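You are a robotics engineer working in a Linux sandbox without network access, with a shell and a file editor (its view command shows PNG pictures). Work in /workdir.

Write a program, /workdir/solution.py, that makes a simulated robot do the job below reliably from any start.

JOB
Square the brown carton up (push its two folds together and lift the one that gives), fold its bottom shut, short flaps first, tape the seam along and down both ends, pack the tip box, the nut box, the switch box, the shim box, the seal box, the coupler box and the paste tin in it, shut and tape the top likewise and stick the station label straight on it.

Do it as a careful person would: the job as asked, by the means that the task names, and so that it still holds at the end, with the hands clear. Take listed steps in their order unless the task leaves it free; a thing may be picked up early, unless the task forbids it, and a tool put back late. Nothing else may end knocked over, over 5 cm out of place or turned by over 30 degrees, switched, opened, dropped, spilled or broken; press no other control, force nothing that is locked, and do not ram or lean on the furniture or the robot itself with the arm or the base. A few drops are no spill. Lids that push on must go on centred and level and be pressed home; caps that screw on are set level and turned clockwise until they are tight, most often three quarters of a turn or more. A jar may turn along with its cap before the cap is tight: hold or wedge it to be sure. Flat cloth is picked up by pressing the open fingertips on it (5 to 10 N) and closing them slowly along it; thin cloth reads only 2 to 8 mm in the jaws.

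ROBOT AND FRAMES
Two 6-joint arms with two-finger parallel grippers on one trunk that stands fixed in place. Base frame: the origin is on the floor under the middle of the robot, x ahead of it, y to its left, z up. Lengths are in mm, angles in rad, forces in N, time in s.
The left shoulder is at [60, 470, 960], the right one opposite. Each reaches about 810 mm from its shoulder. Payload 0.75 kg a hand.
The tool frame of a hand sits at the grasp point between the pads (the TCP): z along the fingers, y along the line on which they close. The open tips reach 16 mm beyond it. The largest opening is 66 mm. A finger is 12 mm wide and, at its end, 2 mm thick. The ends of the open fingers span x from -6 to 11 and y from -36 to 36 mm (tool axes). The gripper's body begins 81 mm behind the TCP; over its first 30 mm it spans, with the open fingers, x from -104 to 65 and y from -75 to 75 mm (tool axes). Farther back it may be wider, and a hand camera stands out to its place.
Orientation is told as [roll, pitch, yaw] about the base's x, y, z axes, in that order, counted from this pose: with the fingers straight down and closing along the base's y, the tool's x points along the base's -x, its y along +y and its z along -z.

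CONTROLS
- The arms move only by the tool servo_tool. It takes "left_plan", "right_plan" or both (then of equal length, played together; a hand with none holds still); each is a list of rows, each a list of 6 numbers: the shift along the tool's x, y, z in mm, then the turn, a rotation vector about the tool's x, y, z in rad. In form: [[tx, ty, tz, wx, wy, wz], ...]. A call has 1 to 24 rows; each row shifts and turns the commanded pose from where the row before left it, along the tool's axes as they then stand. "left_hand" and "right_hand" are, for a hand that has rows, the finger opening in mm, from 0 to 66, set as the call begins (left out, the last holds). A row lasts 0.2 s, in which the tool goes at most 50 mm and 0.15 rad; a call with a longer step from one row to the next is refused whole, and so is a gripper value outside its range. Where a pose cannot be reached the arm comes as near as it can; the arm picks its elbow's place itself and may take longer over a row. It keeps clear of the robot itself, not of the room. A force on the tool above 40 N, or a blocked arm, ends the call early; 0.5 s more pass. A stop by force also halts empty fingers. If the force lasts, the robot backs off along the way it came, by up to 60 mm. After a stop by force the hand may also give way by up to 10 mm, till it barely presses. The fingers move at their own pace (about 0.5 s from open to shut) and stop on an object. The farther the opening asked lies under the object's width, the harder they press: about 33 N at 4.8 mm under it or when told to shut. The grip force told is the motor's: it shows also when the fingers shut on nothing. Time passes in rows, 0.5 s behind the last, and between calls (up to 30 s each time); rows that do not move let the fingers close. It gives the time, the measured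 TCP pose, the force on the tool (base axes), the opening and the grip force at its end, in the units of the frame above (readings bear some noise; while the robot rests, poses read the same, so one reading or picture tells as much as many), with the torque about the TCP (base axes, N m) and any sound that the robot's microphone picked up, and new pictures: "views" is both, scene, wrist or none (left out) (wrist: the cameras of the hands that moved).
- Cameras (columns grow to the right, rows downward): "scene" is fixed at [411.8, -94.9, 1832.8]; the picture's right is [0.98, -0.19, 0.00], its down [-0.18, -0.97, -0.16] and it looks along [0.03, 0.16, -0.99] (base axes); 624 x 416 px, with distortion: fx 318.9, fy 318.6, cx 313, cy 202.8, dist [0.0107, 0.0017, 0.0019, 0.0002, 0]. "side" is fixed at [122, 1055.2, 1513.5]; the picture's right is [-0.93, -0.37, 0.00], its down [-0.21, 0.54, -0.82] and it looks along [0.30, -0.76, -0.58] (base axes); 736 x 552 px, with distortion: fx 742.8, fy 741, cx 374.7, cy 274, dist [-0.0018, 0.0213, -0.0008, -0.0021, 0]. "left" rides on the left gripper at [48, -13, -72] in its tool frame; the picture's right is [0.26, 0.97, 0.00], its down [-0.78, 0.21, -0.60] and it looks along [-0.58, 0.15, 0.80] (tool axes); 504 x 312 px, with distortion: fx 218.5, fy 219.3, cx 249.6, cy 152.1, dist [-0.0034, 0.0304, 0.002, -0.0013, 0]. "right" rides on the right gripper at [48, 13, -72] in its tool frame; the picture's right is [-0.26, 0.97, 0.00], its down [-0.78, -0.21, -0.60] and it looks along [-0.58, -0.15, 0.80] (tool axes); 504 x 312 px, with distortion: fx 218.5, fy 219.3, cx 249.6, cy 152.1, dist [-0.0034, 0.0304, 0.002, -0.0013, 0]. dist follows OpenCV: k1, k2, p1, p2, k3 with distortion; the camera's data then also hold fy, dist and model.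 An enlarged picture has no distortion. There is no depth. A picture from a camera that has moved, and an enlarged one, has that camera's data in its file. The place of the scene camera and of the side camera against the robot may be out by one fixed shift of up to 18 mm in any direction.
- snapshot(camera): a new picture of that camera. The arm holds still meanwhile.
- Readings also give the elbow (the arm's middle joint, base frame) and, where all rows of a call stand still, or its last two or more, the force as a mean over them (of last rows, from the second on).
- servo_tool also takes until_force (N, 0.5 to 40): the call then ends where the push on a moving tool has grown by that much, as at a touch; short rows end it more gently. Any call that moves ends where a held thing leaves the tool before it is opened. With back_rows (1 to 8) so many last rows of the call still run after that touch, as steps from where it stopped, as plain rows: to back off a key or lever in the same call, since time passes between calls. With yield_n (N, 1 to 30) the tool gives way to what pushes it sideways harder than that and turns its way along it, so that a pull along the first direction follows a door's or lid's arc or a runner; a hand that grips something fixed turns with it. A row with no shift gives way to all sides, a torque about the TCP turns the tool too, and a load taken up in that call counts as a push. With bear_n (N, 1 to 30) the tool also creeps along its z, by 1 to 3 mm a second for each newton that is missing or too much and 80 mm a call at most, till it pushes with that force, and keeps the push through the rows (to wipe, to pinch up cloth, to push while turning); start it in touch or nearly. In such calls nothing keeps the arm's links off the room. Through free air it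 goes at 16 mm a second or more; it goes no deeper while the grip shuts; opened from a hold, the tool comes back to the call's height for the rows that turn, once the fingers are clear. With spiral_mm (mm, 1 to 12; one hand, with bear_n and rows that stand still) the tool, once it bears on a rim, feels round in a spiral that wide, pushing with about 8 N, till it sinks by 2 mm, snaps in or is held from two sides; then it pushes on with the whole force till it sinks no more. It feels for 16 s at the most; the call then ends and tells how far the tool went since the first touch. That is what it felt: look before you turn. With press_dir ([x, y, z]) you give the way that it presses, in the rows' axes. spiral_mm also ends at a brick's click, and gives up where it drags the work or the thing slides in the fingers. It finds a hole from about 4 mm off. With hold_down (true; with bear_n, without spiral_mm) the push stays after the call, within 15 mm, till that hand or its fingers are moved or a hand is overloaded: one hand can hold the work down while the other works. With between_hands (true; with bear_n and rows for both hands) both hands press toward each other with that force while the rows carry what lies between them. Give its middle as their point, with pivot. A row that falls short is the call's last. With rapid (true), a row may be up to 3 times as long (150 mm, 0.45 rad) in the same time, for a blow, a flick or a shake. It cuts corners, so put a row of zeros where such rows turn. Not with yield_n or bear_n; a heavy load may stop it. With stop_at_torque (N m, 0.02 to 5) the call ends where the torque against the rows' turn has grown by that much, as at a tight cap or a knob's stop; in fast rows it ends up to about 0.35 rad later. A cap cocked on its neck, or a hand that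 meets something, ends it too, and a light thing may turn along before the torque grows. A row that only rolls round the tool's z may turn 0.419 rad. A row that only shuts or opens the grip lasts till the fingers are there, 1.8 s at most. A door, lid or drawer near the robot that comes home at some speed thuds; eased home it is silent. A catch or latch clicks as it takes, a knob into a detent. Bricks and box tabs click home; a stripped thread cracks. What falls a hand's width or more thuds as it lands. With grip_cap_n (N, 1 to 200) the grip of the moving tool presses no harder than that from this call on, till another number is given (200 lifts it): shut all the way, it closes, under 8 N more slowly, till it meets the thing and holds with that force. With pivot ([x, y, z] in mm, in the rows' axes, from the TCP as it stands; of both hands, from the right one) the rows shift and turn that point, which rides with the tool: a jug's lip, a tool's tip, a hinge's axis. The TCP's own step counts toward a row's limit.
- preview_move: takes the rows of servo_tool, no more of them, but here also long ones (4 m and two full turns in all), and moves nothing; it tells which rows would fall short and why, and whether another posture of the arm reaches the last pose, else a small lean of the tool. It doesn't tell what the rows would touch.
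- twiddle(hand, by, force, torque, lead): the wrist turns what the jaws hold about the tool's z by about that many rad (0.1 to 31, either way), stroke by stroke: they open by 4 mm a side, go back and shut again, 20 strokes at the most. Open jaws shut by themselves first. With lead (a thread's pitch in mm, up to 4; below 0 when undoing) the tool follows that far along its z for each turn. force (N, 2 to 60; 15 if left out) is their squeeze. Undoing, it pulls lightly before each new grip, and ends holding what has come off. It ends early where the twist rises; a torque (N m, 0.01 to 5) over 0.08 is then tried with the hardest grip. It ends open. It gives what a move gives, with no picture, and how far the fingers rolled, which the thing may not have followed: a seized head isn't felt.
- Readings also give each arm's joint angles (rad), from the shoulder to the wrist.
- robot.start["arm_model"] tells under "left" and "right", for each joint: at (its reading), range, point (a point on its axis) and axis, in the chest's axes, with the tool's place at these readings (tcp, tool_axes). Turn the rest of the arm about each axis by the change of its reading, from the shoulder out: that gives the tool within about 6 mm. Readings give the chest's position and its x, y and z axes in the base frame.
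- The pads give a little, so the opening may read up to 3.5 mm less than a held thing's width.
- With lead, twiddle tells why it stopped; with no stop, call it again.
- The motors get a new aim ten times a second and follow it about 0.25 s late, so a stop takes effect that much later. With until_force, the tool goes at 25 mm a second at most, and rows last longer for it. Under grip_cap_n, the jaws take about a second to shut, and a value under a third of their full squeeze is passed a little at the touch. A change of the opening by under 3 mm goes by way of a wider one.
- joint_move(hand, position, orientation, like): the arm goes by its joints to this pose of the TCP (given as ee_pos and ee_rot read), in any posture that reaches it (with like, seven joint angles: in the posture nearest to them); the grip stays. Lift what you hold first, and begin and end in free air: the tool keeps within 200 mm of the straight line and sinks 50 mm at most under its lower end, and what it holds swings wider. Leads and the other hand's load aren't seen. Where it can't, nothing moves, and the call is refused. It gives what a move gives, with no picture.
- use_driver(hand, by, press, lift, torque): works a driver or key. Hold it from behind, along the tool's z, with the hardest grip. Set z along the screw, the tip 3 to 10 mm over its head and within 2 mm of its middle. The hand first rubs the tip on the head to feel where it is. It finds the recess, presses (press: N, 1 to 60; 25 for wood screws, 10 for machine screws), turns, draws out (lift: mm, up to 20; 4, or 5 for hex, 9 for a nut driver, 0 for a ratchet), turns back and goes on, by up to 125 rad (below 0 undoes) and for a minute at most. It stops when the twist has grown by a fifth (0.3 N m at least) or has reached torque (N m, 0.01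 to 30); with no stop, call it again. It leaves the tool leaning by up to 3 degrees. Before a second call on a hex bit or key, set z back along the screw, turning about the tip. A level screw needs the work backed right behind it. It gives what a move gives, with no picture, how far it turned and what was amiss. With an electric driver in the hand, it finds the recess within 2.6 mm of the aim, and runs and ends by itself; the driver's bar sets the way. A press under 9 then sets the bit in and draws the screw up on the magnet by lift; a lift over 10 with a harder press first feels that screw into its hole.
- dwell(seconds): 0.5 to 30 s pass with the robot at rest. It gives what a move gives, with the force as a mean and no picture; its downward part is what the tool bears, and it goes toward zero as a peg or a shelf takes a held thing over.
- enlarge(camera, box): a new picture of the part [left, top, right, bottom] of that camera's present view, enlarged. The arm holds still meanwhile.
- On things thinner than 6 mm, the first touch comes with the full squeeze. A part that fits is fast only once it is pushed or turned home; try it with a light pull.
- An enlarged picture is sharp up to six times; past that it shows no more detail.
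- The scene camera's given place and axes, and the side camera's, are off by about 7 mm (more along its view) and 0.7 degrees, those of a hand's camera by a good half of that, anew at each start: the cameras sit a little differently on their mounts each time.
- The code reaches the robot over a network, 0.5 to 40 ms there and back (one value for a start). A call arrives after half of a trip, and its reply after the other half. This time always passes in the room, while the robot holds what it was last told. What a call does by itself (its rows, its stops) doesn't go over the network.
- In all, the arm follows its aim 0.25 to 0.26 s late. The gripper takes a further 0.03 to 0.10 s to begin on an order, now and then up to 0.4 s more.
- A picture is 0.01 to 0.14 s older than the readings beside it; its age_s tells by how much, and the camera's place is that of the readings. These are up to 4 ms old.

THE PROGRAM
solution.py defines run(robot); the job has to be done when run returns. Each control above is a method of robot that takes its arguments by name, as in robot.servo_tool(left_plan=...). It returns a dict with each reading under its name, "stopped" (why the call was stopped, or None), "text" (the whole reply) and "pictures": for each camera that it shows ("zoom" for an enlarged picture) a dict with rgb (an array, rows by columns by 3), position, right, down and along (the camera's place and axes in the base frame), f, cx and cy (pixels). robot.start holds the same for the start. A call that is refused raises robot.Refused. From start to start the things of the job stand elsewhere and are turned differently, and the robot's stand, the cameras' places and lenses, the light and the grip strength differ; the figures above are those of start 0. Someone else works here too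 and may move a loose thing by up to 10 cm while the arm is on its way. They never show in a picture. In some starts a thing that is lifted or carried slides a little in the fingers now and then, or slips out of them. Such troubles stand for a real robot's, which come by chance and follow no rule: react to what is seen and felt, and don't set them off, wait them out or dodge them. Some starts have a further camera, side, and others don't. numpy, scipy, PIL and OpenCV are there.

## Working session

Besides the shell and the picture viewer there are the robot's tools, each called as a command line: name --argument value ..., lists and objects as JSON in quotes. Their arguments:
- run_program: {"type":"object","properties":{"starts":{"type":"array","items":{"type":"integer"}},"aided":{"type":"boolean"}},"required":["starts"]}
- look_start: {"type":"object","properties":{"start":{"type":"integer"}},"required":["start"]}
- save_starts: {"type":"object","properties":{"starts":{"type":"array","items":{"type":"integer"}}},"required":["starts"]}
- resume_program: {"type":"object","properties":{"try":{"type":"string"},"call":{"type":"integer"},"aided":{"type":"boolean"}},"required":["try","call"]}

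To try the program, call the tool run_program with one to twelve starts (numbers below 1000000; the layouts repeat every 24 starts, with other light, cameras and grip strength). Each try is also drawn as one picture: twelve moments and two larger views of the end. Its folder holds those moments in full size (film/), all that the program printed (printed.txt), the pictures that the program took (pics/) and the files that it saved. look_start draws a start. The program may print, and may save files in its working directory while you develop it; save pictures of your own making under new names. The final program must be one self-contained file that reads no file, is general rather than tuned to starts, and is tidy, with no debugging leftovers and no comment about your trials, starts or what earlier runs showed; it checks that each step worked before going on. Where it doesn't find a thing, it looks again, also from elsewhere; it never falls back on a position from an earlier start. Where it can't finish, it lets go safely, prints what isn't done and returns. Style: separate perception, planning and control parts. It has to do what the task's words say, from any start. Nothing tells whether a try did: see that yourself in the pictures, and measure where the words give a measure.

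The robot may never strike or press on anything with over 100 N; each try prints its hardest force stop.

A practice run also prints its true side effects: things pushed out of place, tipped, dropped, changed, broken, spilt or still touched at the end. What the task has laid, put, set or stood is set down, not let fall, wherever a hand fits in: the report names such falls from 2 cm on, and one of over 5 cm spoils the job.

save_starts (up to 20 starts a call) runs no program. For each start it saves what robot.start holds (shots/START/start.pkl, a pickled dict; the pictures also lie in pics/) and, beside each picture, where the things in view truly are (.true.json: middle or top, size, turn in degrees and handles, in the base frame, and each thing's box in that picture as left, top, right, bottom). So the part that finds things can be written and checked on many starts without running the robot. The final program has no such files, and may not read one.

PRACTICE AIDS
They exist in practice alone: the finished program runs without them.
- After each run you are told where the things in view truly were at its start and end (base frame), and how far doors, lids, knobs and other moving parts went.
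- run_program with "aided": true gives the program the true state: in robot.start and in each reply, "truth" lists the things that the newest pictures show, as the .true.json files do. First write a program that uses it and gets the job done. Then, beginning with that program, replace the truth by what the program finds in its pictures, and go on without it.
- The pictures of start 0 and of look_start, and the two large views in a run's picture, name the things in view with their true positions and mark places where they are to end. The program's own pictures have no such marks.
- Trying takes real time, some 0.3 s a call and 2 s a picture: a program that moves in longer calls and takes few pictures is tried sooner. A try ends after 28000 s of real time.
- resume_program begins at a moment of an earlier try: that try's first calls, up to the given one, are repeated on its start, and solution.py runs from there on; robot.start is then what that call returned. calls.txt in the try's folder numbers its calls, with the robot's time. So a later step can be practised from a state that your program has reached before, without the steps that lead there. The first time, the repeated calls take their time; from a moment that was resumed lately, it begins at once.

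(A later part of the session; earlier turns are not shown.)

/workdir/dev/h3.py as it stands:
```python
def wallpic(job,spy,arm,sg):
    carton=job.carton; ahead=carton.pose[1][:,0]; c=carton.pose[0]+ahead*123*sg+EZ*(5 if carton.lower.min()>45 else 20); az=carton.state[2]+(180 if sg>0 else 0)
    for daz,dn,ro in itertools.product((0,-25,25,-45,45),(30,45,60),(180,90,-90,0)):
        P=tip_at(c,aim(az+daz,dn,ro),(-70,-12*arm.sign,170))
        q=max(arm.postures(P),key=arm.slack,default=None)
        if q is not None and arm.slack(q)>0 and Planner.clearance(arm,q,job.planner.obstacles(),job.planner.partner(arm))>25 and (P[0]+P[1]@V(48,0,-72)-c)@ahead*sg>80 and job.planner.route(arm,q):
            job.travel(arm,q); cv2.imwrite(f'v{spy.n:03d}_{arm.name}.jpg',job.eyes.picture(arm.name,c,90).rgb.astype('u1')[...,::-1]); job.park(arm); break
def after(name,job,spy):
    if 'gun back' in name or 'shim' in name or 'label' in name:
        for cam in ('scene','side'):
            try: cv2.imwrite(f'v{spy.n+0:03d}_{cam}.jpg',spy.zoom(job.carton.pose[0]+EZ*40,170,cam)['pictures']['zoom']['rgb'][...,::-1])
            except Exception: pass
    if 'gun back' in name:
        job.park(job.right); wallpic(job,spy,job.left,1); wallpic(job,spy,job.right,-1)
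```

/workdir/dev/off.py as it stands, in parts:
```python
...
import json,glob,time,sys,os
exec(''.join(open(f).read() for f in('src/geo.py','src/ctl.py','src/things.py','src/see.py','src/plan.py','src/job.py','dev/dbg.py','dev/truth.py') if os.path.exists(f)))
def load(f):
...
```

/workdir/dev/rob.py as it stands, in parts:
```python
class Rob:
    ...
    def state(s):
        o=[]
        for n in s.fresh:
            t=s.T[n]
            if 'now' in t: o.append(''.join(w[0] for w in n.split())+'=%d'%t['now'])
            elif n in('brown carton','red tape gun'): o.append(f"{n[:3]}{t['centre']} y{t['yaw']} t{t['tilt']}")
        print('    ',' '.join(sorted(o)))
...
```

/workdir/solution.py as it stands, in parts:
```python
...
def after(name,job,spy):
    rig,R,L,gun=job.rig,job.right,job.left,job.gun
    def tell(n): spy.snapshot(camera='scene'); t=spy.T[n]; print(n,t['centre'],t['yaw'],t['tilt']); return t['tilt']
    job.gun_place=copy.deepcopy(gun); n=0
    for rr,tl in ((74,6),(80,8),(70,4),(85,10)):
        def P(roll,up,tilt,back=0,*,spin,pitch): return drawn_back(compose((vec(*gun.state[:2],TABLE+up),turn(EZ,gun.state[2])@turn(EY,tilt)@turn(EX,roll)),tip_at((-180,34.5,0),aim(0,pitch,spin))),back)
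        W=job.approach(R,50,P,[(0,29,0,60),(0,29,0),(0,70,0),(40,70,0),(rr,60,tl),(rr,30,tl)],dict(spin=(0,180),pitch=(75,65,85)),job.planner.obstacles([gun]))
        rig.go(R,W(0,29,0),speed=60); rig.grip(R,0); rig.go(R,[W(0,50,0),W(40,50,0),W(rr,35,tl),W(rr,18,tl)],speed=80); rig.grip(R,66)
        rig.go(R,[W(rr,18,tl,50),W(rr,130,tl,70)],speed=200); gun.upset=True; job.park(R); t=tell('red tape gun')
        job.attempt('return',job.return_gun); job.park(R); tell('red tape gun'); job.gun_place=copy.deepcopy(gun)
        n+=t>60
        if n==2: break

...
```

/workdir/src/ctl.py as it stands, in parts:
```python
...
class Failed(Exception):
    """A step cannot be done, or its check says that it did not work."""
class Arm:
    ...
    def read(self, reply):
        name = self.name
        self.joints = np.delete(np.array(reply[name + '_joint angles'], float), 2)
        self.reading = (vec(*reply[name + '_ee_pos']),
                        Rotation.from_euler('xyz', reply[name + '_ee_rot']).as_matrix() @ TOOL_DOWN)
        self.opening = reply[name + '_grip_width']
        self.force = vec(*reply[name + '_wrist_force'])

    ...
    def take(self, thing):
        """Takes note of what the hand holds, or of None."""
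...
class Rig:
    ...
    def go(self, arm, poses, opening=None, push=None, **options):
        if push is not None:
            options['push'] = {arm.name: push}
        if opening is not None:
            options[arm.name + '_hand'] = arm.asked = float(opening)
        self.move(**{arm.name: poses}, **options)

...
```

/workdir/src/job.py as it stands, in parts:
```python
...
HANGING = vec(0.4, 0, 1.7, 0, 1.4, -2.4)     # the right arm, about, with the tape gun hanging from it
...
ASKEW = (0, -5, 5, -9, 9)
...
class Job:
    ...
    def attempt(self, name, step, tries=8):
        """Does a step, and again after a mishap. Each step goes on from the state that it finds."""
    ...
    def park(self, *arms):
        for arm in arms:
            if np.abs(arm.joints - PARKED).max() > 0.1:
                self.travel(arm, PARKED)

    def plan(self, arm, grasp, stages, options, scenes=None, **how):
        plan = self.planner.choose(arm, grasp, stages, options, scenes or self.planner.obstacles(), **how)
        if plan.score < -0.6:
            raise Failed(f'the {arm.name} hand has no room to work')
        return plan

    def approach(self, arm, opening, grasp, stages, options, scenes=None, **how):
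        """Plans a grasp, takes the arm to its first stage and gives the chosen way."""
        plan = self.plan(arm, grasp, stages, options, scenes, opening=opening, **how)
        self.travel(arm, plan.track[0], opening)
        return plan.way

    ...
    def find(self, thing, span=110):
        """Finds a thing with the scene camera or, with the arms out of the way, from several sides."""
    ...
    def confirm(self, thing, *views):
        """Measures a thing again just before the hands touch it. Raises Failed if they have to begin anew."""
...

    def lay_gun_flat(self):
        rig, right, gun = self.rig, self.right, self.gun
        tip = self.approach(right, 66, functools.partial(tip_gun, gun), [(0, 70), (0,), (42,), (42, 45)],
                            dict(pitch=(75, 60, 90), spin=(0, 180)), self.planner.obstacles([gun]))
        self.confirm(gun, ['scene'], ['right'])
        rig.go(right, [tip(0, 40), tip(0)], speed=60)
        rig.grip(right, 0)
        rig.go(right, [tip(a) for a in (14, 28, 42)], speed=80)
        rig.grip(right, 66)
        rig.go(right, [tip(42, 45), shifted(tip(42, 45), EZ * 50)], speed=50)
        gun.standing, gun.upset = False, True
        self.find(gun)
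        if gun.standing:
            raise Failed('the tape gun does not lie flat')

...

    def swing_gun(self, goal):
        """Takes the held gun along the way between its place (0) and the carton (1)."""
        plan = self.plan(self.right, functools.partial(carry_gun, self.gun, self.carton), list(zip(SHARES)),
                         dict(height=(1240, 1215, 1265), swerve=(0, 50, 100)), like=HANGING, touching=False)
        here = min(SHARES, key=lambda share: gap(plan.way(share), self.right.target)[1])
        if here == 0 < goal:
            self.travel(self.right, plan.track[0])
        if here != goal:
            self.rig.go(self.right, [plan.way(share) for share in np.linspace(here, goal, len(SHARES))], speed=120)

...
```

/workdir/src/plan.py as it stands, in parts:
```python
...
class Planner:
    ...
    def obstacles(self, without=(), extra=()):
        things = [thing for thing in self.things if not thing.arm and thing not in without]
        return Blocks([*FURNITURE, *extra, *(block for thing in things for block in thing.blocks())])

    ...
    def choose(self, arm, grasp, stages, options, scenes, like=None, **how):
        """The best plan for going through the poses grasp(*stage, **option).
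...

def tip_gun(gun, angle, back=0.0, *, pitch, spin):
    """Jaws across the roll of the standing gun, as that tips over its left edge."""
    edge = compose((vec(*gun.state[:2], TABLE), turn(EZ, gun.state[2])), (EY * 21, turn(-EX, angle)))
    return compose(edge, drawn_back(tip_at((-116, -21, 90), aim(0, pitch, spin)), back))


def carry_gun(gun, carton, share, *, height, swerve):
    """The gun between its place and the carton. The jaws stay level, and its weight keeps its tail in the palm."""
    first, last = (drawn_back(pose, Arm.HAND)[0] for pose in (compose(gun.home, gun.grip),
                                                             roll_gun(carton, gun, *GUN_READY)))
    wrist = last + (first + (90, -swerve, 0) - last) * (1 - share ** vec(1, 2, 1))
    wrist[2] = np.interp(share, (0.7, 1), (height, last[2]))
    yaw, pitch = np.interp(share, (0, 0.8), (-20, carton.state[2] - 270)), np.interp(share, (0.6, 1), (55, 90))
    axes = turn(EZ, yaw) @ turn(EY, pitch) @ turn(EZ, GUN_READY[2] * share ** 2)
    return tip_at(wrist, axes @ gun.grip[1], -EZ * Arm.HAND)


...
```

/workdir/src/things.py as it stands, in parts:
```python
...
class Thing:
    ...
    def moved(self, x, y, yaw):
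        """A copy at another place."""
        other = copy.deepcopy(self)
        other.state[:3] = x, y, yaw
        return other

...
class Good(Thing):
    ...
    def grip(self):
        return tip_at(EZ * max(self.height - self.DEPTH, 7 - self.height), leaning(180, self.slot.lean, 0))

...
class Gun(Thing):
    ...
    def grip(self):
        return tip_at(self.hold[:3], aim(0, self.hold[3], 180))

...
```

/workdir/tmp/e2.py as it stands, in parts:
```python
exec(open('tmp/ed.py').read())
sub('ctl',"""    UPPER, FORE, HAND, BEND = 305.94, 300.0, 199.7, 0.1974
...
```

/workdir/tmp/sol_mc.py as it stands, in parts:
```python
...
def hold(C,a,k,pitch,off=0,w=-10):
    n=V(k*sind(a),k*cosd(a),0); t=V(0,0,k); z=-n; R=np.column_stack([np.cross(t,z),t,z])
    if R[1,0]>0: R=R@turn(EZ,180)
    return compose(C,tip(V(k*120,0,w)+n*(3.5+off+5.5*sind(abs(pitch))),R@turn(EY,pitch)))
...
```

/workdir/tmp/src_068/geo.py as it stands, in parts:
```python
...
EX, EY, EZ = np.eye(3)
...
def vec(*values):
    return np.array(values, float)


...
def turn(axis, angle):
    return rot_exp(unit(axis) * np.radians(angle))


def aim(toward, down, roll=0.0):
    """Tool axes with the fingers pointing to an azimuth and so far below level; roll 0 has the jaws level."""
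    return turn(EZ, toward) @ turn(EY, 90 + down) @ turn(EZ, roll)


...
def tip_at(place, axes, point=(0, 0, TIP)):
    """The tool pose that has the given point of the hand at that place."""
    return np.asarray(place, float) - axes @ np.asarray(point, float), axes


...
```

run_program --starts '[3,11]' --aided true

```text
start 3: the program ran to its end; ended at 506 s after 398 calls; force stops 0; side effects: none; picture: runs/081_start3/film.png
truly, at the start (base frame, mm): brown carton middle [423.0, 117.0, 742.0], turned -82.0 degrees; tip box middle [386.0, 308.0, 756.0], turned -97.0 degrees; brown carton inside top [379.0, 111.0, 828.0], turned -82.0 degrees; nut box middle [398.0, 410.0, 758.0], turned -94.0 degrees; switch box middle [475.0, 322.0, 754.0], turned -90.0 degrees; shim box middle [487.0, 418.0, 751.0], turned -65.0 degrees; seal box middle [560.0, 327.0, 755.0], turned -112.0 degrees; coupler box middle [583.0, 424.0, 755.0], turned -78.0 degrees; paste tin middle [654.0, 222.0, 757.0], turned -94.0 degrees; station label middle [403.0, -458.0, 815.0], turned -101.0 degrees; brown carton back bottom flap middle [353.0, -64.0, 752.0], turned to 0.0 degrees (shut 90.0, open 0.0); brown carton front bottom flap middle [330.0, 105.0, 742.0], turned to 0.0 degrees (shut 90.0, open 0.0); brown carton left bottom flap middle [329.0, 140.0, 749.0], turned to 0.0 degrees (shut 90.0, open 0.0); brown carton back wall middle [446.0, -51.0, 752.0], turned to 178.0 degrees (shut 90.0, open 0.0); brown carton left wall middle [419.0, 152.0, 749.0], turned to 2.0 degrees (shut 90.0, open 0.0); brown carton back top flap middle [539.0, -39.0, 752.0], turned to 0.0 degrees (shut 90.0, open 0.0)
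truly, at the end (base frame, mm): brown carton middle [423.0, 117.0, 742.0], turned -82.0 degrees; tip box middle [386.0, 308.0, 756.0], turned -97.0 degrees; brown carton inside top [379.0, 111.0, 828.0], turned -82.0 degrees; nut box middle [398.0, 410.0, 758.0], turned -94.0 degrees; switch box middle [475.0, 322.0, 754.0], turned -90.0 degrees; shim box middle [487.0, 418.0, 751.0], turned -65.0 degrees; seal box middle [560.0, 327.0, 755.0], turned -112.0 degrees; coupler box middle [583.0, 424.0, 755.0], turned -78.0 degrees; paste tin middle [654.0, 222.0, 757.0], turned -94.0 degrees; station label middle [403.0, -458.0, 815.0], turned -101.0 degrees; label feeder middle [429.0, -463.0, 777.0], turned -101.0 degrees; red tape gun middle [599.0, -393.0, 792.0], turned 6.0 degrees; brown carton right bottom flap middle [361.0, -98.0, 745.0], turned to -0.0 degrees (shut 90.0, open 0.0); brown carton back bottom flap middle [353.0, -64.0, 752.0], turned to 0.0 degrees (shut 90.0, open 0.0); brown carton back wall middle [446.0, -51.0, 752.0], turned to 178.0 degrees (shut 90.0, open 0.0); brown carton right top flap middle [540.0, -74.0, 745.0], turned to -0.0 degrees (shut 90.0, open 0.0)
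truly, parts that move: brown carton back bottom flap turns from 90 (shut) to 0 (open) degrees: 0 at the start, 0 to 0 on the way, 0 at the end; brown carton front bottom flap turns from 90 (shut) to 0 (open) degrees: 0 at the start, 0 to 0 on the way, 0 at the end; brown carton left bottom flap turns from 90 (shut) to 0 (open) degrees: 0 at the start, 0 to 0 on the way, 0 at the end; brown carton back wall turns from 90 (shut) to 0 (open) degrees: 178 at the start, 178 to 178 on the way, 178 at the end; brown carton left wall turns from 90 (shut) to 0 (open) degrees: 2 at the start, 2 to 2 on the way, 2 at the end; brown carton back top flap turns from 90 (shut) to 0 (open) degrees: 0 at the start, 0 to 0 on the way, 0 at the end; brown carton left top flap turns from 90 (shut) to 0 (open) degrees: 0 at the start, 0 to 0 on the way, 0 at the end; brown carton front top flap turns from 90 (shut) to 0 (open) degrees: 0 at the start, 0 to 0 on the way, 0 at the end
red tape gun [576.0, -278.0, 769.0] 23.0 0
red tape gun [594.0, -275.0, 769.0] 6.0 0
red tape gun [566.0, -264.0, 769.0] 15.0 0
red tape gun [594.0, -272.0, 769.0] 7.0 0
red tape gun [577.0, -271.0, 769.0] 27.0 0
red tape gun [593.0, -270.0, 769.0] 7.0 0
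red tape gun [576.0, -393.0, 826.0] 31.0 90
While return: the tape gun was out of sight
While return: the tape gun is not to be seen
While return: the tape gun is not to be seen
While return: the tape gun is not to be seen
While return: the tape gun is not to be seen
While return: the tape gun is not to be seen
While return: the tape gun is not to be seen
While return: the tape gun is not to be seen
FAIL 0 finding the things Failed('return') line ['after:2409', 'attempt:1531'] call 396

start 11: the program ran to its end; ended at 127 s after 121 calls; force stops 0; side effects: none; picture: runs/081_start11/film.png
truly, at the start (base frame, mm): brown carton middle [446.0, 122.0, 742.0], turned -78.0 degrees; tip box middle [372.0, 305.0, 756.0], turned -83.0 degrees; brown carton inside top [402.0, 113.0, 828.0], turned -78.0 degrees; nut box middle [379.0, 447.0, 758.0], turned -86.0 degrees; switch box middle [501.0, 313.0, 754.0], turned -90.0 degrees; shim box middle [448.0, 405.0, 751.0], turned -98.0 degrees; seal box middle [577.0, 336.0, 755.0], turned -81.0 degrees; coupler box middle [614.0, 422.0, 755.0], turned -87.0 degrees; paste tin middle [660.0, 265.0, 757.0], turned -76.0 degrees; station label middle [421.0, -459.0, 815.0], turned -103.0 degrees; brown carton back bottom flap middle [388.0, -64.0, 752.0], turned to 0.0 degrees (shut 90.0, open 0.0); brown carton front bottom flap middle [354.0, 103.0, 742.0], turned to 0.0 degrees (shut 90.0, open 0.0); brown carton left bottom flap middle [351.0, 138.0, 749.0], turned to 0.0 degrees (shut 90.0, open 0.0); brown carton back wall middle [480.0, -45.0, 752.0], turned to 178.0 degrees (shut 90.0, open 0.0); brown carton left wall middle [439.0, 156.0, 749.0], turned to 2.0 degrees (shut 90.0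, open 0.0); brown carton back top flap middle [572.0, -26.0, 752.0], turned to 0.0 degrees (shut 90.0, open 0.0)
truly, at the end (base frame, mm): brown carton middle [446.0, 122.0, 742.0], turned -78.0 degrees; tip box middle [372.0, 305.0, 756.0], turned -83.0 degrees; brown carton inside top [402.0, 113.0, 828.0], turned -78.0 degrees; nut box middle [379.0, 447.0, 758.0], turned -86.0 degrees; switch box middle [501.0, 313.0, 754.0], turned -90.0 degrees; shim box middle [448.0, 405.0, 751.0], turned -98.0 degrees; seal box middle [577.0, 336.0, 755.0], turned -81.0 degrees; coupler box middle [614.0, 422.0, 755.0], turned -87.0 degrees; paste tin middle [660.0, 265.0, 757.0], turned -76.0 degrees; station label middle [421.0, -459.0, 815.0], turned -103.0 degrees; label feeder middle [446.0, -465.0, 777.0], turned -103.0 degrees
truly, parts that move: brown carton back bottom flap turns from 90 (shut) to 0 (open) degrees: 0 at the start, 0 to 0 on the way, 0 at the end; brown carton front bottom flap turns from 90 (shut) to 0 (open) degrees: 0 at the start, 0 to 0 on the way, 0 at the end; brown carton left bottom flap turns from 90 (shut) to 0 (open) degrees: 0 at the start, 0 to 0 on the way, 0 at the end; brown carton back wall turns from 90 (shut) to 0 (open) degrees: 178 at the start, 178 to 178 on the way, 178 at the end; brown carton left wall turns from 90 (shut) to 0 (open) degrees: 2 at the start, 2 to 2 on the way, 2 at the end; brown carton back top flap turns from 90 (shut) to 0 (open) degrees: 0 at the start, 0 to 0 on the way, 0 at the end; brown carton left top flap turns from 90 (shut) to 0 (open) degrees: 0 at the start, 0 to 0 on the way, 0 at the end; brown carton front top flap turns from 90 (shut) to 0 (open) degrees: 0 at the start, 0 to 0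 on the way, 0 at the end
red tape gun [504.0, -276.0, 769.0] 34.0 0
While return: the right hand has no room to work
While return: the right hand has no room to work
While return: the right hand has no room to work
While return: the right hand has no room to work
While return: the right hand has no room to work
While return: the right hand has no room to work
While return: the right hand has no room to work
While return: the right hand has no room to work
FAIL 0 finding the things Failed('return') line ['after:2409', 'attempt:1531'] call 119
```

```bash
cd /workdir && for r in 061 062 063 067 072; do ./helper $r 2>&1 | cut -c1-140; done | head -40
```

```text
061_start0 switch 1-1 20mm d112; switch 1-1 11mm d119
061_start1 tip 11-11 60mm d62
061_start10 nut 12-12 81mm d81; paste 13-13 5mm d75
061_start5 tape 1-1 8mm d158
061_start6 tip 11-11 69mm d74
062_start13 label 1-8 18mm d280; nut 12-12 47mm d95; nut 12-12 5mm d98; nut 12-12 45mm d127
062_start30 coupler 16-16 23mm d56
062_start34 tip 11-11 97mm d104; seal 15-15 22mm d32
063_start53 tip 0-0 22mm d103; tip 0-0 8mm d184; tape 1-2 5mm d182
063_start57 shim 14-14 7mm d83
063_start58 seal 15-15 24mm d32; label 18-23 17mm d282
067_start73 tape 6-6 14mm d84
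067_start74 coupler 16-16 6mm d59; coupler 16-16 23mm d33
067_start77 switch 0-0 31mm d108
067_start81 tape 6-6 6mm d89
067_start82 seal 15-15 23mm d32
072_start104 paste 17-17 32mm d97; paste 17-17 67mm d142
072_start96 coupler 2-2 60mm d131; coupler 2-2 22mm d280; tape 6-6 16mm d88
```

```bash
cd /workdir && python3 - <<'E'
exec(open('tmp/ed.py').read())
s=open('src/plan.py').read(); a=s.index('def tip_gun('); b=s.index('def carry_gun(')
open('src/plan.py','w').write(s[:a]+'''def clasp_gun(gun, up, roll=0.0, *, spin, pitch):
    """Jaws from above on the gun's handle, rolled so far to the left."""
    place, axes = gun.home
    spot = place + axes @ vec(-190, gun.HOLD[1], -3) + EZ * up
    return tip_at(spot, turn(EZ, gun.state[2]) @ turn(-EX, roll) @ aim(0, pitch, spin))


'''+s[b:])
s=open('src/job.py').read(); a=s.index('    def lay_gun_flat('); b=s.index('    def swing_gun(')
open('src/job.py','w').write(s[:a]+'''    def restore_gun(self):
        """Takes a gun that has fallen awkwardly from above, and lays it flat at its place."""
        rig, right, gun, place = self.rig, self.right, self.gun, self.gun_place
        roll = 52 * gun.standing
        stages = [(gun, 70), (gun, 0), (gun, 20), (place, 20), (place, 2, roll), (place, 30, roll / 2), (place, 90)]
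        clasp = self.approach(right, 55, clasp_gun, stages, dict(spin=(180, 0), pitch=(65, 78, 90)))
        self.confirm(gun, ['scene'], ['right'])
        rig.go(right, clasp(gun, 0), speed=60)
        rig.grip(right, 0)
        rig.go(right, [clasp(*stage) for stage in stages[2:5]], speed=70)
        rig.grip(right, 55)
        rig.go(right, [clasp(*stage) for stage in stages[5:]], speed=70)
        gun.state[:], gun.standing, gun.upset = place.state, False, True
        self.find(gun)
        if gun.standing:
            raise Failed('the tape gun does not lie flat')

    def lift_gun(self):
        rig, right, gun = self.rig, self.right, self.gun
        gun.hold[:] = gun.HOLD
        picking = functools.partial(pick_gun, gun), [(70,), (35,), (0,)], dict(askew=ASKEW)
        ease = self.planner.choose(right, *picking, self.planner.obstacles(), opening=50, like=HANGING).score
        if self.gun_place and (gun.standing or ease < -0.2):
            self.restore_gun()
        pick = self.approach(right, 50, *picking, like=HANGING)
        self.confirm(gun, ['scene'], ['right'])
        rig.go(right, [pick(35), pick(0)], speed=80)
        rig.grip(right, 0)
        if not 17 < right.opening < 28:
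            raise Failed('the jaws have missed the handle')
        self.gun_place = self.gun_place or copy.deepcopy(gun)
        right.take(gun)
        rig.go(right, [pick(35), pick(70)], speed=80)
        gun.state[:] = self.gun_place.state

'''+s[b:])
E
cat > dev/h5.py <<'E'
def after(name,job,spy):
    rig,R,L,gun=job.rig,job.right,job.left,job.gun
    def tell(n): spy.snapshot(camera='scene'); t=spy.T[n]; print(n,t['centre'],t['yaw'],t['tilt']); return t['tilt']
    P0=copy.deepcopy(gun)
    for rr,d in ((60,(0,-40,0)),(64,(-10,-60,10)),(0,(-95,50,27))):
        job.gun_place=P0; g=gun.moved(*gun.state+d); g.standing=bool(rr)
        st=[(gun,70),(gun,25,rr/2),(gun,0,rr),(gun,20,rr/2),(g,20),(g,0),(g,110)]
        W=job.approach(R,48,clasp_gun,st,dict(spin=(180,0),pitch=(78,90,65)),job.planner.obstacles([gun]))
        rig.go(R,[W(*s) for s in st[1:3]],speed=60); rig.grip(R,0); print('g',R.opening); rig.go(R,[W(*s) for s in st[3:6]],speed=70); rig.grip(R,55)
        rig.go(R,W(*st[6])); gun.upset=True; job.park(R); t=tell('red tape gun')
        job.attempt('return',job.return_gun,3); job.park(R); tell('red tape gun')
E
./mk last=1 retry h5.py
```

```text
(no output)
```

run_program --starts '[3,11]' --aided true

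```text
start 3: the program ran to its end; ended at 268 s after 200 calls; force stops 0; side effects: none; picture: runs/082_start3/film.png
truly, at the start (base frame, mm): brown carton middle [423.0, 117.0, 742.0], turned -82.0 degrees; tip box middle [386.0, 308.0, 756.0], turned -97.0 degrees; brown carton inside top [379.0, 111.0, 828.0], turned -82.0 degrees; nut box middle [398.0, 410.0, 758.0], turned -94.0 degrees; switch box middle [475.0, 322.0, 754.0], turned -90.0 degrees; shim box middle [487.0, 418.0, 751.0], turned -65.0 degrees; seal box middle [560.0, 327.0, 755.0], turned -112.0 degrees; coupler box middle [583.0, 424.0, 755.0], turned -78.0 degrees; paste tin middle [654.0, 222.0, 757.0], turned -94.0 degrees; station label middle [403.0, -458.0, 815.0], turned -101.0 degrees; brown carton back bottom flap middle [353.0, -64.0, 752.0], turned to 0.0 degrees (shut 90.0, open 0.0); brown carton front bottom flap middle [330.0, 105.0, 742.0], turned to 0.0 degrees (shut 90.0, open 0.0); brown carton left bottom flap middle [329.0, 140.0, 749.0], turned to 0.0 degrees (shut 90.0, open 0.0); brown carton back wall middle [446.0, -51.0, 752.0], turned to 178.0 degrees (shut 90.0, open 0.0); brown carton left wall middle [419.0, 152.0, 749.0], turned to 2.0 degrees (shut 90.0, open 0.0); brown carton back top flap middle [539.0, -39.0, 752.0], turned to 0.0 degrees (shut 90.0, open 0.0)
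truly, at the end (base frame, mm): brown carton middle [423.0, 117.0, 742.0], turned -82.0 degrees; tip box middle [386.0, 308.0, 756.0], turned -97.0 degrees; brown carton inside top [379.0, 111.0, 828.0], turned -82.0 degrees; nut box middle [398.0, 410.0, 758.0], turned -94.0 degrees; switch box middle [475.0, 322.0, 754.0], turned -90.0 degrees; shim box middle [487.0, 418.0, 751.0], turned -65.0 degrees; seal box middle [560.0, 327.0, 755.0], turned -112.0 degrees; coupler box middle [583.0, 424.0, 755.0], turned -78.0 degrees; paste tin middle [654.0, 222.0, 757.0], turned -94.0 degrees; station label middle [403.0, -458.0, 815.0], turned -101.0 degrees; label feeder middle [428.0, -463.0, 777.0], turned -101.0 degrees
truly, parts that move: brown carton back bottom flap turns from 90 (shut) to 0 (open) degrees: 0 at the start, 0 to 0 on the way, 0 at the end; brown carton front bottom flap turns from 90 (shut) to 0 (open) degrees: 0 at the start, 0 to 0 on the way, 0 at the end; brown carton left bottom flap turns from 90 (shut) to 0 (open) degrees: 0 at the start, 0 to 0 on the way, 0 at the end; brown carton back wall turns from 90 (shut) to 0 (open) degrees: 178 at the start, 178 to 178 on the way, 178 at the end; brown carton left wall turns from 90 (shut) to 0 (open) degrees: 2 at the start, 2 to 2 on the way, 2 at the end; brown carton back top flap turns from 90 (shut) to 0 (open) degrees: 0 at the start, 0 to 0 on the way, 0 at the end; brown carton left top flap turns from 90 (shut) to 0 (open) degrees: 0 at the start, 0 to 0 on the way, 0 at the end; brown carton front top flap turns from 90 (shut) to 0 (open) degrees: 0 at the start, 0 to 0 on the way, 0 at the end
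g 40.0
red tape gun [593.0, -324.0, 769.0] 16.0 0
red tape gun [596.0, -275.0, 769.0] 6.0 0
g 0.0
red tape gun [650.0, -464.0, 769.0] -8.0 0
red tape gun [595.0, -274.0, 769.0] 6.0 0
g 21.8
red tape gun [500.0, -294.0, 769.0] 34.0 0
red tape gun [595.0, -275.0, 769.0] 6.0 0
OK t=268 real=436

start 11: the program ran to its end; ended at 146 s after 121 calls; force stops 0; side effects: none; picture: runs/082_start11/film.png
truly, at the start (base frame, mm): brown carton middle [446.0, 122.0, 742.0], turned -78.0 degrees; tip box middle [372.0, 305.0, 756.0], turned -83.0 degrees; brown carton inside top [402.0, 113.0, 828.0], turned -78.0 degrees; nut box middle [379.0, 447.0, 758.0], turned -86.0 degrees; switch box middle [501.0, 313.0, 754.0], turned -90.0 degrees; shim box middle [448.0, 405.0, 751.0], turned -98.0 degrees; seal box middle [577.0, 336.0, 755.0], turned -81.0 degrees; coupler box middle [614.0, 422.0, 755.0], turned -87.0 degrees; paste tin middle [660.0, 265.0, 757.0], turned -76.0 degrees; station label middle [421.0, -459.0, 815.0], turned -103.0 degrees; brown carton back bottom flap middle [388.0, -64.0, 752.0], turned to 0.0 degrees (shut 90.0, open 0.0); brown carton front bottom flap middle [354.0, 103.0, 742.0], turned to 0.0 degrees (shut 90.0, open 0.0); brown carton left bottom flap middle [351.0, 138.0, 749.0], turned to 0.0 degrees (shut 90.0, open 0.0); brown carton back wall middle [480.0, -45.0, 752.0], turned to 178.0 degrees (shut 90.0, open 0.0); brown carton left wall middle [439.0, 156.0, 749.0], turned to 2.0 degrees (shut 90.0, open 0.0); brown carton back top flap middle [572.0, -26.0, 752.0], turned to 0.0 degrees (shut 90.0, open 0.0)
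truly, at the end (base frame, mm): brown carton middle [446.0, 122.0, 742.0], turned -78.0 degrees; tip box middle [372.0, 305.0, 756.0], turned -83.0 degrees; brown carton inside top [402.0, 113.0, 828.0], turned -78.0 degrees; nut box middle [379.0, 447.0, 758.0], turned -86.0 degrees; switch box middle [501.0, 313.0, 754.0], turned -90.0 degrees; shim box middle [448.0, 405.0, 751.0], turned -98.0 degrees; seal box middle [577.0, 336.0, 755.0], turned -81.0 degrees; coupler box middle [614.0, 422.0, 755.0], turned -87.0 degrees; paste tin middle [660.0, 265.0, 757.0], turned -76.0 degrees; station label middle [421.0, -459.0, 815.0], turned -103.0 degrees; label feeder middle [446.0, -465.0, 777.0], turned -103.0 degrees
truly, parts that move: brown carton back bottom flap turns from 90 (shut) to 0 (open) degrees: 0 at the start, 0 to 0 on the way, 0 at the end; brown carton front bottom flap turns from 90 (shut) to 0 (open) degrees: 0 at the start, 0 to 0 on the way, 0 at the end; brown carton left bottom flap turns from 90 (shut) to 0 (open) degrees: 0 at the start, 0 to 0 on the way, 0 at the end; brown carton back wall turns from 90 (shut) to 0 (open) degrees: 178 at the start, 178 to 178 on the way, 178 at the end; brown carton left wall turns from 90 (shut) to 0 (open) degrees: 2 at the start, 2 to 2 on the way, 2 at the end; brown carton back top flap turns from 90 (shut) to 0 (open) degrees: 0 at the start, 0 to 0 on the way, 0 at the end; brown carton left top flap turns from 90 (shut) to 0 (open) degrees: 0 at the start, 0 to 0 on the way, 0 at the end; brown carton front top flap turns from 90 (shut) to 0 (open) degrees: 0 at the start, 0 to 0 on the way, 0 at the end
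g 39.8
red tape gun [528.0, -313.0, 769.0] 28.0 0
red tape gun [529.0, -265.0, 769.0] 15.0 0
FAIL 0 finding the things Failed('the right hand has no room to work') line ['after:2411', 'approach:1593', 'plan:1588'] call 119
```

```bash
cd /workdir && grep -c "clasp_gun', {'spin': [0-9]*, 'pitch': 65" runs/082_start3/dev.txt; python3 - <<'E'
s=open('dev/h5.py').read()
s=s.replace("((60,(0,-40,0)),(64,(-10,-60,10)),(0,(-95,50,27)))","((54,(0,-20,-8)),(54,(10,-40,0)))").replace("(g,20),(g,0),(g,110)]","(g,20,-20),(g,5,-36),(g,40,-20),(g,120)]").replace("st[3:6]","st[3:6]").replace("rig.grip(R,55)\n        rig.go(R,W(*st[6]))","rig.grip(R,66)\n        rig.go(R,[W(*s) for s in st[6:]],speed=70)")
open('dev/h5.py','w').write(s)
E
./mk last=1 retry h5.py
```

```text
4
```

run_program --starts '[3]' --aided true

```text
start 3: the program ran to its end; ended at 256 s after 189 calls; force stops 0; side effects: none; picture: runs/083_start3/film.png
truly, at the start (base frame, mm): brown carton middle [423.0, 117.0, 742.0], turned -82.0 degrees; tip box middle [386.0, 308.0, 756.0], turned -97.0 degrees; brown carton inside top [379.0, 111.0, 828.0], turned -82.0 degrees; nut box middle [398.0, 410.0, 758.0], turned -94.0 degrees; switch box middle [475.0, 322.0, 754.0], turned -90.0 degrees; shim box middle [487.0, 418.0, 751.0], turned -65.0 degrees; seal box middle [560.0, 327.0, 755.0], turned -112.0 degrees; coupler box middle [583.0, 424.0, 755.0], turned -78.0 degrees; paste tin middle [654.0, 222.0, 757.0], turned -94.0 degrees; station label middle [403.0, -458.0, 815.0], turned -101.0 degrees; brown carton back bottom flap middle [353.0, -64.0, 752.0], turned to 0.0 degrees (shut 90.0, open 0.0); brown carton front bottom flap middle [330.0, 105.0, 742.0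], turned to 0.0 degrees (shut 90.0, open 0.0); brown carton left bottom flap middle [329.0, 140.0, 749.0], turned to 0.0 degrees (shut 90.0, open 0.0); brown carton back wall middle [446.0, -51.0, 752.0], turned to 178.0 degrees (shut 90.0, open 0.0); brown carton left wall middle [419.0, 152.0, 749.0], turned to 2.0 degrees (shut 90.0, open 0.0); brown carton back top flap middle [539.0, -39.0, 752.0], turned to 0.0 degrees (shut 90.0, open 0.0)
truly, at the end (base frame, mm): brown carton middle [423.0, 117.0, 742.0], turned -82.0 degrees; tip box middle [386.0, 308.0, 756.0], turned -97.0 degrees; brown carton inside top [379.0, 111.0, 828.0], turned -82.0 degrees; nut box middle [398.0, 410.0, 758.0], turned -94.0 degrees; switch box middle [475.0, 322.0, 754.0], turned -90.0 degrees; shim box middle [487.0, 418.0, 751.0], turned -65.0 degrees; seal box middle [560.0, 327.0, 755.0], turned -112.0 degrees; coupler box middle [583.0, 424.0, 755.0], turned -78.0 degrees; paste tin middle [654.0, 222.0, 757.0], turned -94.0 degrees; station label middle [403.0, -458.0, 815.0], turned -101.0 degrees; label feeder middle [429.0, -463.0, 777.0], turned -101.0 degrees
truly, parts that move: brown carton back bottom flap turns from 90 (shut) to 0 (open) degrees: 0 at the start, 0 to 0 on the way, 0 at the end; brown carton front bottom flap turns from 90 (shut) to 0 (open) degrees: 0 at the start, 0 to 0 on the way, 0 at the end; brown carton left bottom flap turns from 90 (shut) to 0 (open) degrees: 0 at the start, 0 to 0 on the way, 0 at the end; brown carton back wall turns from 90 (shut) to 0 (open) degrees: 178 at the start, 178 to 178 on the way, 178 at the end; brown carton left wall turns from 90 (shut) to 0 (open) degrees: 2 at the start, 2 to 2 on the way, 2 at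 the end; brown carton back top flap turns from 90 (shut) to 0 (open) degrees: 0 at the start, 0 to 0 on the way, 0 at the end; brown carton left top flap turns from 90 (shut) to 0 (open) degrees: 0 at the start, 0 to 0 on the way, 0 at the end; brown carton front top flap turns from 90 (shut) to 0 (open) degrees: 0 at the start, 0 to 0 on the way, 0 at the end
g 40.0
red tape gun [594.0, -329.0, 786.0] -5.0 90
While return: the tape gun was out of sight
red tape gun [595.0, -275.0, 769.0] 6.0 0
g 40.0
red tape gun [606.0, -368.0, 786.0] 4.0 90
While return: the tape gun was out of sight
red tape gun [595.0, -275.0, 769.0] 6.0 0
OK t=256 real=436
```

```bash
cd /workdir && ./mk && ./dryall 2>&1 | cut -c1-120 | tail -15; awk 'length>120{print FILENAME": "FNR}' src/*.py; cp -r src tmp/src_084; ./mk retry h3.py
```

```text
0: carry [440. -70. 145.] {'force': 5}; carry [440. -60. 150.] {'force': 16}; pair 0.94 [20, 90, 180, 1, 42]; OK t=890 r
1: pair DRAG carton [ 0. 12.  0.]; carry [390 -60 150] {'force': 5}; carry [390 -60 150] {'force': 16}; 19 l0.39 touch_w
2: pair DRAG carton [-25.   0.   0.]; carry [375 -60 150] {'force': 5}; carry [390 -50 155] {'force': 16}; 19 l0.28 touc
3: carry [440. -70. 150.] {'force': 5}; carry [440. -60. 150.] {'force': 16}; pair 0.90 [-20, 90, 0, 1, 42]; OK t=881 re
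4: carry [442. -50. 150.] {'force': 5}; 14 l0.36 pick_good; 14 l0.36 pick_good; carry [442. -50. 150.] {'force': 16}; 19
5: pair DRAG carton [ 0.  0. -6.]; carry [375 -50 155] {'force': 5}; carry [390 -40 150] {'force': 16}; 19 l0.39 touch_w
6: carry [390 -60 155] {'force': 5}; carry [390 -50 150] {'force': 16}; pair 0.41 [-50, 90, 0, 1, 42]; OK t=897 real=32
7: carry [390 -60 150] {'force': 5}; carry [390 -60 150] {'force': 16}; 19 l0.39 touch_wall; pair 0.67 [-35, -90, 0, 1, 
8: carry [390 -60 150] {'force': 5}; carry [390 -60 150] {'force': 16}; 19 l0.39 touch_wall; pair 0.98 [0, 90, 180, 1, 3
9: carry [375 -60 155] {'force': 5}; carry [390 -50 150] {'force': 16}; pair 0.94 [20, 90, 180, 1, 42]; OK t=896 real=29
10: pair DRAG carton [  0. -12.   0.]; carry [390 -60 150] {'force': 5}; 13 l0.39 pick_good; 13 l0.39 pick_good; 15 l-0.
11: carry [440. -70. 145.] {'force': 5}; carry [440. -60. 150.] {'force': 16}; 19 r0.33 touch_wall; pair 0.96 [0, 90, 18
13: carry [390 -60 150] {'force': 5}; carry [390 -60 150] {'force': 16}; 19 l0.39 touch_wall; pair 0.90 [-20, 90, 0, 1, 
```

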